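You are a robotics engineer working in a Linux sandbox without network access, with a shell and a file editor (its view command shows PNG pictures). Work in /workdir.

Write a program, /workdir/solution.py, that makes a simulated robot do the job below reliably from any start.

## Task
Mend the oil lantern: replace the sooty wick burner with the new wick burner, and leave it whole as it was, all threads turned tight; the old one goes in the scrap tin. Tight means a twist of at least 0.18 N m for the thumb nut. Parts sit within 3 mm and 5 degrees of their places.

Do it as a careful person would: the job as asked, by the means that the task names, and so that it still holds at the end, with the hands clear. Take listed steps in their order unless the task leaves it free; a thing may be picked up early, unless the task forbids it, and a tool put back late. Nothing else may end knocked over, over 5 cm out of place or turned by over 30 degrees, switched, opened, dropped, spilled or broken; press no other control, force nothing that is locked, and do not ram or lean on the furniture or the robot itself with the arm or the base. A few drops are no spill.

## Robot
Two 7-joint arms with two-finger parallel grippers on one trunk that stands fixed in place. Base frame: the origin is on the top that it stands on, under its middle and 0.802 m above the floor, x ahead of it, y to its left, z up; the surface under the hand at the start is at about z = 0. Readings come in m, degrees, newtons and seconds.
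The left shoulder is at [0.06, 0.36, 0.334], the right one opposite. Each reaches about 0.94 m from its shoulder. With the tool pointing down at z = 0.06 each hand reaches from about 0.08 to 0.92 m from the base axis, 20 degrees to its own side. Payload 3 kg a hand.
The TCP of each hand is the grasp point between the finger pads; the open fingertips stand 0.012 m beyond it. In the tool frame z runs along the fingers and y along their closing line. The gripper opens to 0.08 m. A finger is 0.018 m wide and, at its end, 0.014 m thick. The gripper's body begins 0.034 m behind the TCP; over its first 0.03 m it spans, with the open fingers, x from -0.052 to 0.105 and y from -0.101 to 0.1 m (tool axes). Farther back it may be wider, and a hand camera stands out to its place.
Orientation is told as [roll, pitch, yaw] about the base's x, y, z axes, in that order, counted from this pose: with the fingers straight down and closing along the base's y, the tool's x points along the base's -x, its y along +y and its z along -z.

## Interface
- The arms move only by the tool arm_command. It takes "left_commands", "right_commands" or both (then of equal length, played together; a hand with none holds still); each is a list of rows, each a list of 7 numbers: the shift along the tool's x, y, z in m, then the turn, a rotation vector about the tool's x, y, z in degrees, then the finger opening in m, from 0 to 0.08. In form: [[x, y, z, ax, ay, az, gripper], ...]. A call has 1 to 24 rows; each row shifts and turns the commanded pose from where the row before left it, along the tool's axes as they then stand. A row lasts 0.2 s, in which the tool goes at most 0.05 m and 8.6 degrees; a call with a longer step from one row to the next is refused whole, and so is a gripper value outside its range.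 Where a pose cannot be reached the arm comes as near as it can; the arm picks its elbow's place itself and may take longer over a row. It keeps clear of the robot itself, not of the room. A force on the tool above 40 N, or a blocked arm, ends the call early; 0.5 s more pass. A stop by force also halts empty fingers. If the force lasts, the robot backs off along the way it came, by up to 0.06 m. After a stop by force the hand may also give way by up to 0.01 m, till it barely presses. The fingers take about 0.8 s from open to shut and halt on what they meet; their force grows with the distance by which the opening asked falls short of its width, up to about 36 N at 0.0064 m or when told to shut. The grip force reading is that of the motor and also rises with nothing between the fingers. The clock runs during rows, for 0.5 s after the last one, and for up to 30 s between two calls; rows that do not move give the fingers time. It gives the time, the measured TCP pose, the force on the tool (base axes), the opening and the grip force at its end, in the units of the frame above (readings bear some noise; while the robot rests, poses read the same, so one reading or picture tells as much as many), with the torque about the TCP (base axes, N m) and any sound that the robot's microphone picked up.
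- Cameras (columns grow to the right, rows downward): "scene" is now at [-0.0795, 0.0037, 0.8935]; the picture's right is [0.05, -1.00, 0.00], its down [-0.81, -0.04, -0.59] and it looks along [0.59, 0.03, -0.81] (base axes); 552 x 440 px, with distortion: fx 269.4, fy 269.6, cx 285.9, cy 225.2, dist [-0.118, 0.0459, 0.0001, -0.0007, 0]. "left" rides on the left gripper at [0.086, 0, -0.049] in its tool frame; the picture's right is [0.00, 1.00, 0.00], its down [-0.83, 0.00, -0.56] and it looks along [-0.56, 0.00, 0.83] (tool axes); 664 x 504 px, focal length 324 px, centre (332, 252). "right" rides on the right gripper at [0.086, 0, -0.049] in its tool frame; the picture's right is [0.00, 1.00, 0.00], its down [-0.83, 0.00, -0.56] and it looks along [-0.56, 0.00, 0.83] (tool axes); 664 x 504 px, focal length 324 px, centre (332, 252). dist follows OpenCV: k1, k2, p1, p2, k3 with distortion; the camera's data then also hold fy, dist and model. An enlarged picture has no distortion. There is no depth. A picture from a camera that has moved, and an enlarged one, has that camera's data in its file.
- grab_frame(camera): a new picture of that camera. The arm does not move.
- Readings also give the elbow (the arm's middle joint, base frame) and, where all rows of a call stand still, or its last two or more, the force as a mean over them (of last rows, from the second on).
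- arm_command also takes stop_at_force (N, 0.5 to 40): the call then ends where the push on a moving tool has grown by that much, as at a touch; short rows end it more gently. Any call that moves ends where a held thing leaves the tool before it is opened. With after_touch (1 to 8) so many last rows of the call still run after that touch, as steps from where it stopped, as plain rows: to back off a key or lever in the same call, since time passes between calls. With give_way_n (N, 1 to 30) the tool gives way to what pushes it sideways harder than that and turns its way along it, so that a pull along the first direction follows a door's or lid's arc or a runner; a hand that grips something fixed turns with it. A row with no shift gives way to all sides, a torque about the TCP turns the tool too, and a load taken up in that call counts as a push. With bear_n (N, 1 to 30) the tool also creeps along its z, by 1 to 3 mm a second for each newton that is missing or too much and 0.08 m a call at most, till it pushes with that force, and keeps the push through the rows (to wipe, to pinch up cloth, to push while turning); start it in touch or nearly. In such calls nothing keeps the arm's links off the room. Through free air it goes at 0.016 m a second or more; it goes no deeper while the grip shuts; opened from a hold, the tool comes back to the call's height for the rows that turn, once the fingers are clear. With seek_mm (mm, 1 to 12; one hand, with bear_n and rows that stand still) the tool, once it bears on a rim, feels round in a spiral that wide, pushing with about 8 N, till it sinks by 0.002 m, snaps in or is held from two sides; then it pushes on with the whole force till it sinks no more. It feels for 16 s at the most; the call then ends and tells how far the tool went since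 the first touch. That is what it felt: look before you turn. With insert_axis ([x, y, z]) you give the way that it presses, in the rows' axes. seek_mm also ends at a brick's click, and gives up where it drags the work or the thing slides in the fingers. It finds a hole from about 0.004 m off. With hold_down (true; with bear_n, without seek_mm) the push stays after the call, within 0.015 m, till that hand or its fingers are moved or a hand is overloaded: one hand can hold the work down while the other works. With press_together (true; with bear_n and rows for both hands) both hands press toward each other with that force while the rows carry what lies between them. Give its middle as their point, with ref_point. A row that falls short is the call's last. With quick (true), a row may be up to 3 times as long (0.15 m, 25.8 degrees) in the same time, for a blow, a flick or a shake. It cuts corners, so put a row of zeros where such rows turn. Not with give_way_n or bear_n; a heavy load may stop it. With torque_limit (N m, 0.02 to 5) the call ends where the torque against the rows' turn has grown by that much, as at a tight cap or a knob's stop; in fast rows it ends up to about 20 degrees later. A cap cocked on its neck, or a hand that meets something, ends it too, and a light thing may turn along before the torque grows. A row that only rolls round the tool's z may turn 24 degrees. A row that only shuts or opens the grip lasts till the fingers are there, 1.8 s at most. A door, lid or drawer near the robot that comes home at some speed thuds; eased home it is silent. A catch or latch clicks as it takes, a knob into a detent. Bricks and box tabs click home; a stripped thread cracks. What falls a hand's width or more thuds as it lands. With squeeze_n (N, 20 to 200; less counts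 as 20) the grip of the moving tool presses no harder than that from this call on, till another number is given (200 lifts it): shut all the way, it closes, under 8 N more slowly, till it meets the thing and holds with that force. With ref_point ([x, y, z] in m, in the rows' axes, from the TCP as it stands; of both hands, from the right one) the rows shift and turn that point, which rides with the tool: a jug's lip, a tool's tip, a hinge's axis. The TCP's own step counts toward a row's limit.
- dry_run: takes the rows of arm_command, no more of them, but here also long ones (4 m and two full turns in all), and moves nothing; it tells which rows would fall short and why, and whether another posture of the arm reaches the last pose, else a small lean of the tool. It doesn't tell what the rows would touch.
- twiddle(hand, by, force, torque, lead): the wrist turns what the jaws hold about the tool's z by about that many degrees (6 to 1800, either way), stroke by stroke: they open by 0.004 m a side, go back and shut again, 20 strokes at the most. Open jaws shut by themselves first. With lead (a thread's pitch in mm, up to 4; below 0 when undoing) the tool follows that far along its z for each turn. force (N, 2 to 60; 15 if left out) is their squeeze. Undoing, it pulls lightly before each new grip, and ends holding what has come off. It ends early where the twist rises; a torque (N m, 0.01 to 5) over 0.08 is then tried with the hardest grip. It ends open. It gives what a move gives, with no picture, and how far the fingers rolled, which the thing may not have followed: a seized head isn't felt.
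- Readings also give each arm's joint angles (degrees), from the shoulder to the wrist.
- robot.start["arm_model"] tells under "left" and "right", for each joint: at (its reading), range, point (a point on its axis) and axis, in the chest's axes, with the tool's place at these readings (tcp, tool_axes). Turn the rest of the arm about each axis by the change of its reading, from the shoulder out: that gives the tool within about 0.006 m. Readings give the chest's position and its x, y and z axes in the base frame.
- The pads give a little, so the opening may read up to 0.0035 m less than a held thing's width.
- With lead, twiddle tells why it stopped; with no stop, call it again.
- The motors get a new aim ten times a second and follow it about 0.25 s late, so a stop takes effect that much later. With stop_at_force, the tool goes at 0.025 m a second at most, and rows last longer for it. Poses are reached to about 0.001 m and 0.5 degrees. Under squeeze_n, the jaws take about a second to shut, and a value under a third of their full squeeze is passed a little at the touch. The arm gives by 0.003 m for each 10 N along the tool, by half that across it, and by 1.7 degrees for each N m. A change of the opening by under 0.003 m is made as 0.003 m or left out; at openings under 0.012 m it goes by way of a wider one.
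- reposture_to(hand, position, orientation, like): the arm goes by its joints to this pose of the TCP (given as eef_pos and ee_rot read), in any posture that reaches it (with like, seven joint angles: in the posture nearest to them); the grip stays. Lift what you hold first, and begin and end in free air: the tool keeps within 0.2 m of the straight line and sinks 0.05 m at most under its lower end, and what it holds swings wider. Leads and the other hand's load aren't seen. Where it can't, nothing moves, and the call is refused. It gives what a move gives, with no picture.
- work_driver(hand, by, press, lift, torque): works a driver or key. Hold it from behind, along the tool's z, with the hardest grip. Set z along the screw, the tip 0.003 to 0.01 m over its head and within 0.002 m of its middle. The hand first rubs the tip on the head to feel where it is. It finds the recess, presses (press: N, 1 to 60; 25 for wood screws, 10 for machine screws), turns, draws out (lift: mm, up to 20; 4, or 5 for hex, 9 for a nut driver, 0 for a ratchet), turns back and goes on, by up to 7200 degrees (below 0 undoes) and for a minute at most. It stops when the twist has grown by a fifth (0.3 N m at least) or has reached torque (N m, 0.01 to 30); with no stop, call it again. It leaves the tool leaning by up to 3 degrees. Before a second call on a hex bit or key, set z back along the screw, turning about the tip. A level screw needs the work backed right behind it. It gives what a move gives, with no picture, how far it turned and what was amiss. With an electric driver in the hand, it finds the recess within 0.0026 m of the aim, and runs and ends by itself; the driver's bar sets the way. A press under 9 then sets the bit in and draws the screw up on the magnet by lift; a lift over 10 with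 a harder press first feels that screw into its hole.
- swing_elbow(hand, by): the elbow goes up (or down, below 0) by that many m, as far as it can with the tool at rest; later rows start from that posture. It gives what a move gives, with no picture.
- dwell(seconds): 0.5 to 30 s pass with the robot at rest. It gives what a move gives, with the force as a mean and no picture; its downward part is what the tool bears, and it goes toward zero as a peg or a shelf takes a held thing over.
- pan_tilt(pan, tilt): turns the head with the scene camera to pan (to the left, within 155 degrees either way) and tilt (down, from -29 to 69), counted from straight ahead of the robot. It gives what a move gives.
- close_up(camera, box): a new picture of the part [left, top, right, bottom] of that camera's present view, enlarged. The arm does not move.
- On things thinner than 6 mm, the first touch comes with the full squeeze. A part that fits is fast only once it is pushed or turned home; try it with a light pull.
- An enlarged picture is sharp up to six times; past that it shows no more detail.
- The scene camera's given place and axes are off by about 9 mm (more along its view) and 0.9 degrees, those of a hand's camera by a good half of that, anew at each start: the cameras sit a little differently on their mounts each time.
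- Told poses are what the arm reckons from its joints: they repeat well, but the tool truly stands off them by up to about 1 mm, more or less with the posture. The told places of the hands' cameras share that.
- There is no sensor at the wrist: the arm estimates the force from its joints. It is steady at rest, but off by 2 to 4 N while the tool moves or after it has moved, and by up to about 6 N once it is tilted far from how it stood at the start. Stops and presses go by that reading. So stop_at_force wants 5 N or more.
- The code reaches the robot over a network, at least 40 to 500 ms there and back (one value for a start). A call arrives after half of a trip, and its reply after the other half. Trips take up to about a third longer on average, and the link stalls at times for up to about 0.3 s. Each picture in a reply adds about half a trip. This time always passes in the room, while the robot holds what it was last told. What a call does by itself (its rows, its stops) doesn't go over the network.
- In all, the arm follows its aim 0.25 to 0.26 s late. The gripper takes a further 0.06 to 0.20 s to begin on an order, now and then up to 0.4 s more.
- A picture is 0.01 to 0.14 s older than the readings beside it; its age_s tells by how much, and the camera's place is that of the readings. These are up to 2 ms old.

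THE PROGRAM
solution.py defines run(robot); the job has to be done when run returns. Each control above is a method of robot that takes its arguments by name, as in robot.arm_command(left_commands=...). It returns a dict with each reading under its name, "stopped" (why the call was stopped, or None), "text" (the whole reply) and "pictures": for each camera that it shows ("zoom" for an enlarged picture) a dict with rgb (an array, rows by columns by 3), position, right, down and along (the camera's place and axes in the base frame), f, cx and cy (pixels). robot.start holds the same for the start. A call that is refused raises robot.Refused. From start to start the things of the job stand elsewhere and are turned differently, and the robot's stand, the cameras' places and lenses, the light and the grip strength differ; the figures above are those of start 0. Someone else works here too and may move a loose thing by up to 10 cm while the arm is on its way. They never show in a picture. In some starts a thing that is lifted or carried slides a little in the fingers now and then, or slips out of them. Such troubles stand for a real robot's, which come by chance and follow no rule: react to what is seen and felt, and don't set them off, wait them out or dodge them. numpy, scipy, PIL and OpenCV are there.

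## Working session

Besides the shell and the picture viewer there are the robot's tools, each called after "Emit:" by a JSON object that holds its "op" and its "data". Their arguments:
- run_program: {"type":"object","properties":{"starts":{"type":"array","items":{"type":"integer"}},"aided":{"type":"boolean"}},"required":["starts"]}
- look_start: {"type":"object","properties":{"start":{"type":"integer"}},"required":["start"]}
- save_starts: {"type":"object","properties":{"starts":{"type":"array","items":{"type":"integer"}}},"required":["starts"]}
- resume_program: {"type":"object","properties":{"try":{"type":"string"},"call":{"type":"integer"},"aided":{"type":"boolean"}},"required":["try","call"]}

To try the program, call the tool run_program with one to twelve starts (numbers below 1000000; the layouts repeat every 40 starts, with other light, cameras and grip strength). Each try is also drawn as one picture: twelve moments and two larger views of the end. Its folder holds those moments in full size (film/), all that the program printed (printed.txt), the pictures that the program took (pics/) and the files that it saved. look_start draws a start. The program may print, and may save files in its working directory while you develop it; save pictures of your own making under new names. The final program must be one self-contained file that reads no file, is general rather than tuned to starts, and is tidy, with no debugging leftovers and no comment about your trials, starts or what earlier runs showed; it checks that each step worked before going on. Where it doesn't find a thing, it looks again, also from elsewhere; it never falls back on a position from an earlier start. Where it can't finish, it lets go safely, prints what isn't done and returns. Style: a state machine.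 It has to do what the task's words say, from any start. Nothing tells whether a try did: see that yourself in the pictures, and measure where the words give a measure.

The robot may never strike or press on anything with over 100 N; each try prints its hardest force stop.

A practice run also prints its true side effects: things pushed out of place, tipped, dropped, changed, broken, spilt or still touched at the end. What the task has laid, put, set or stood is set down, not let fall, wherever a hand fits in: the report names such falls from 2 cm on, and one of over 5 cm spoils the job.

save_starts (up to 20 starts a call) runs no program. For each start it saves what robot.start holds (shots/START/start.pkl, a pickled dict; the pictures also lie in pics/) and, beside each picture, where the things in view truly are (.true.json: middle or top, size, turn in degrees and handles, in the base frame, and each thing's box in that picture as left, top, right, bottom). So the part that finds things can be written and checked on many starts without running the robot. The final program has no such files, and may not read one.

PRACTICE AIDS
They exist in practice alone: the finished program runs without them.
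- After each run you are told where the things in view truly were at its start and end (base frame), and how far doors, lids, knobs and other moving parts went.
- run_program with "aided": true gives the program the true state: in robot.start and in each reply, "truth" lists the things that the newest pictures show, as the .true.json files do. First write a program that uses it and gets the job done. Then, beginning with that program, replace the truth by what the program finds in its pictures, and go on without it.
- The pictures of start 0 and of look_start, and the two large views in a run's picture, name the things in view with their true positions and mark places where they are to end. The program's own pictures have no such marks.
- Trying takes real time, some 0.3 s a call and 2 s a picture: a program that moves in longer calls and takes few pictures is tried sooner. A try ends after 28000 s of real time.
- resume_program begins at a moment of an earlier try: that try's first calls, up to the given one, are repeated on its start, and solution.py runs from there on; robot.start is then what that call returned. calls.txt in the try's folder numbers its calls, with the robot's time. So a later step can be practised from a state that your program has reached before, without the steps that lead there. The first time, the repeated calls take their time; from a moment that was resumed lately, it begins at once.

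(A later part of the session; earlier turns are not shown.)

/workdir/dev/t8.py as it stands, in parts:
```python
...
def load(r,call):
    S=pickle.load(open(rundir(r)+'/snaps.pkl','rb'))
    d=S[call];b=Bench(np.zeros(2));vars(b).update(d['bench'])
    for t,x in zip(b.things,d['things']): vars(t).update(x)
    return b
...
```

View /workdir/v/m2.png

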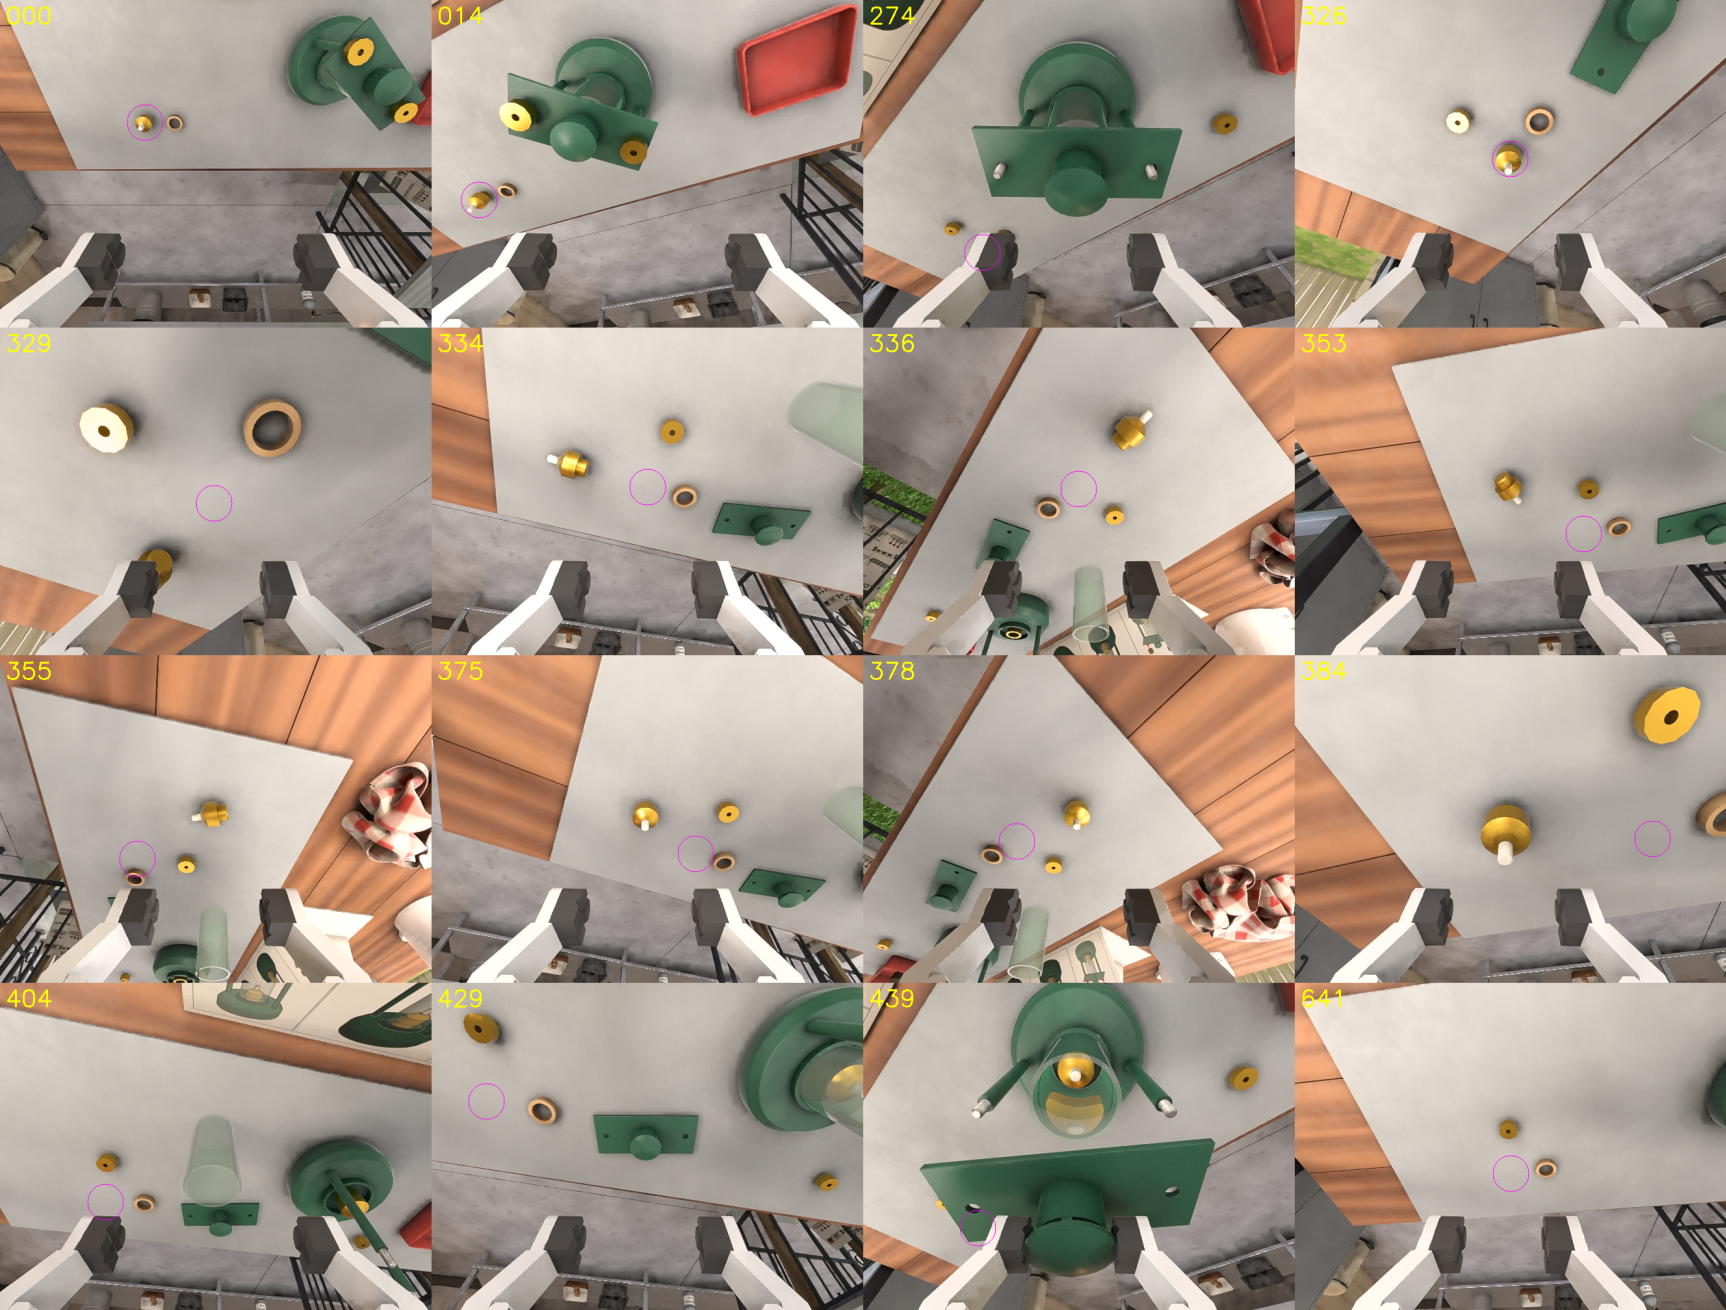

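```bash
cd /workdir && python3 - <<'EOF'
import glob,json,cv2,numpy as np
rows=[]
for run in ('runs/070_start35026','runs/071_start46037'):
    F=sorted(glob.glob(run+'/pics/*_right.json'),key=lambda x:int(x.split('/')[-1].split('_')[0]))
    D=[json.load(open(f)) for f in F]
    yaw=np.array([np.degrees(np.arctan2(d['along'][1],d['along'][0])) for d in D])
    step=(np.diff(yaw)+180)%360-180
    hunt=next(i for i in range(20,len(step)-1) if abs(step[i]-110)<6 and abs(step[i+1]-110)<6)
    ims=[]
    for i in range(hunt-2,hunt+6):
        im=cv2.imread(F[i][:-4]+'png');cv2.putText(im,run[-5:]+' '+F[i].split('/')[-1][:3],(8,36),0,1.2,(0,255,255),2);ims.append(im)
    rows+=[np.hstack(ims[:4]),np.hstack(ims[4:])]
cv2.imwrite('v/m2.png',cv2.resize(np.vstack(rows),None,fx=.6,fy=.6,interpolation=cv2.INTER_AREA))
EOF
```

```text
(no output)
```

View /workdir/v/m2.png

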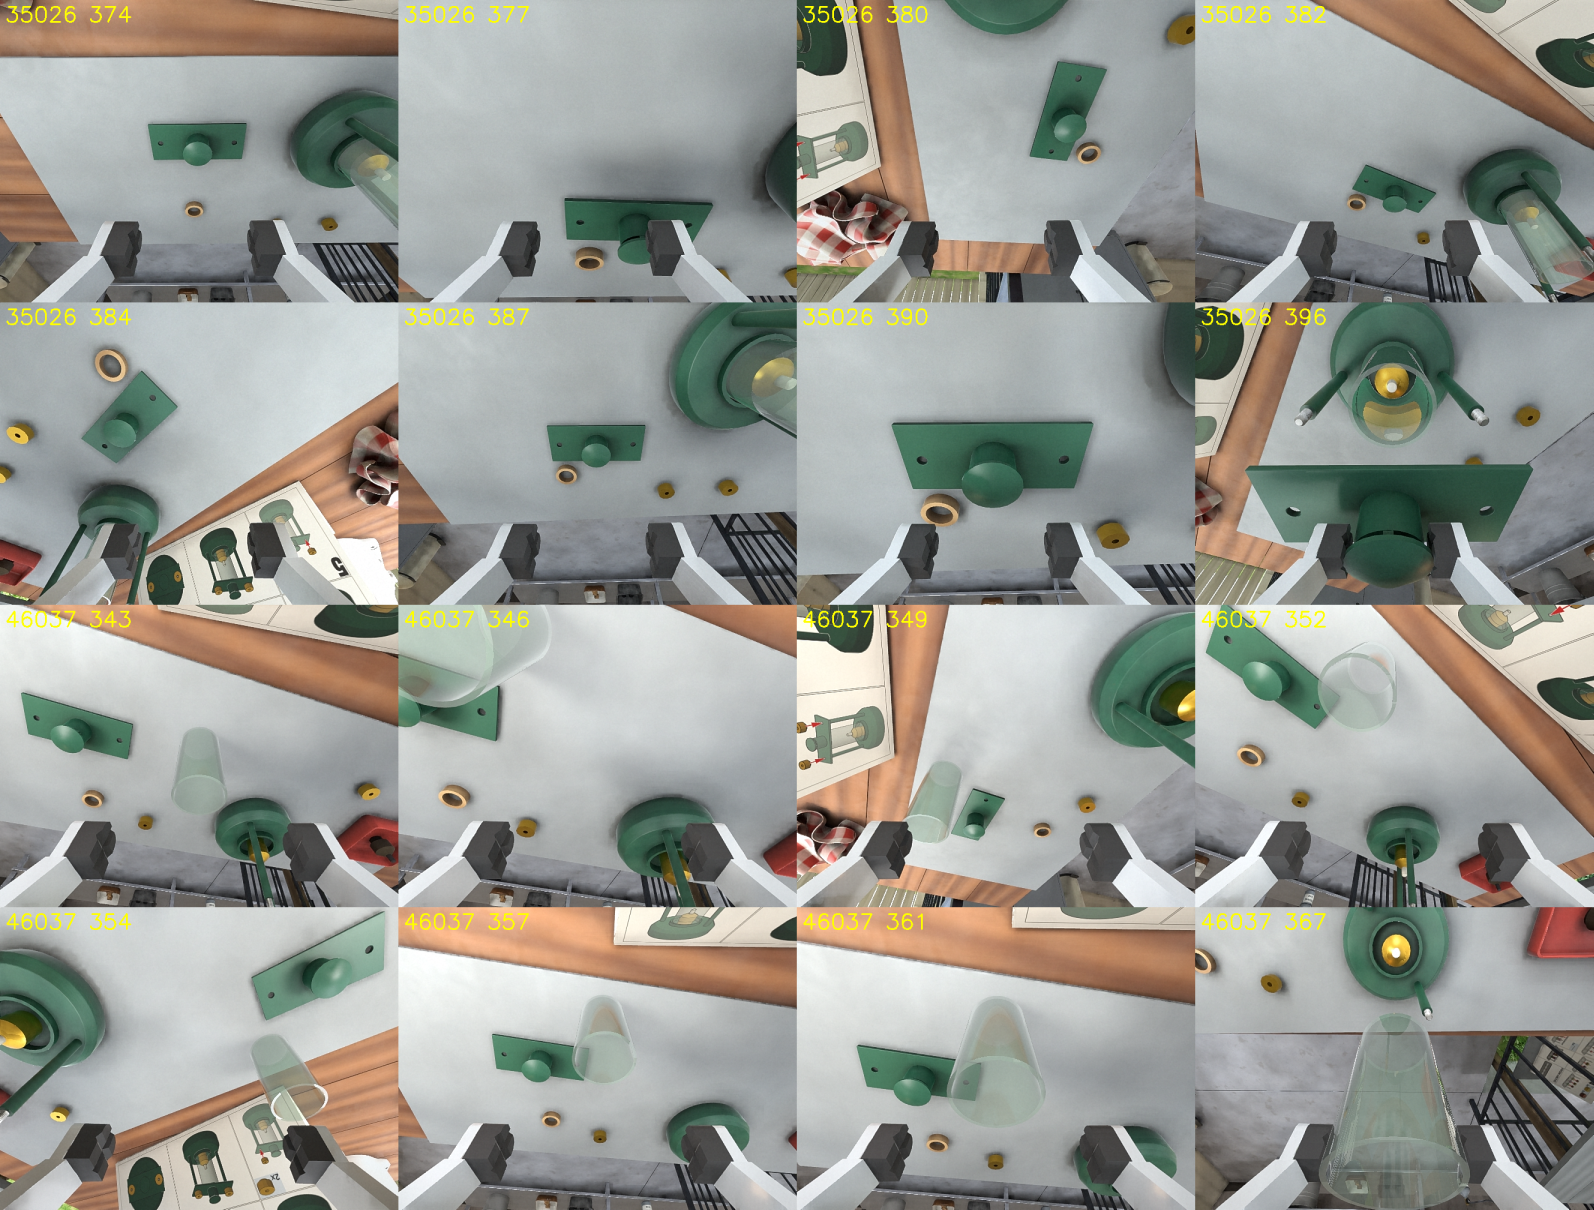

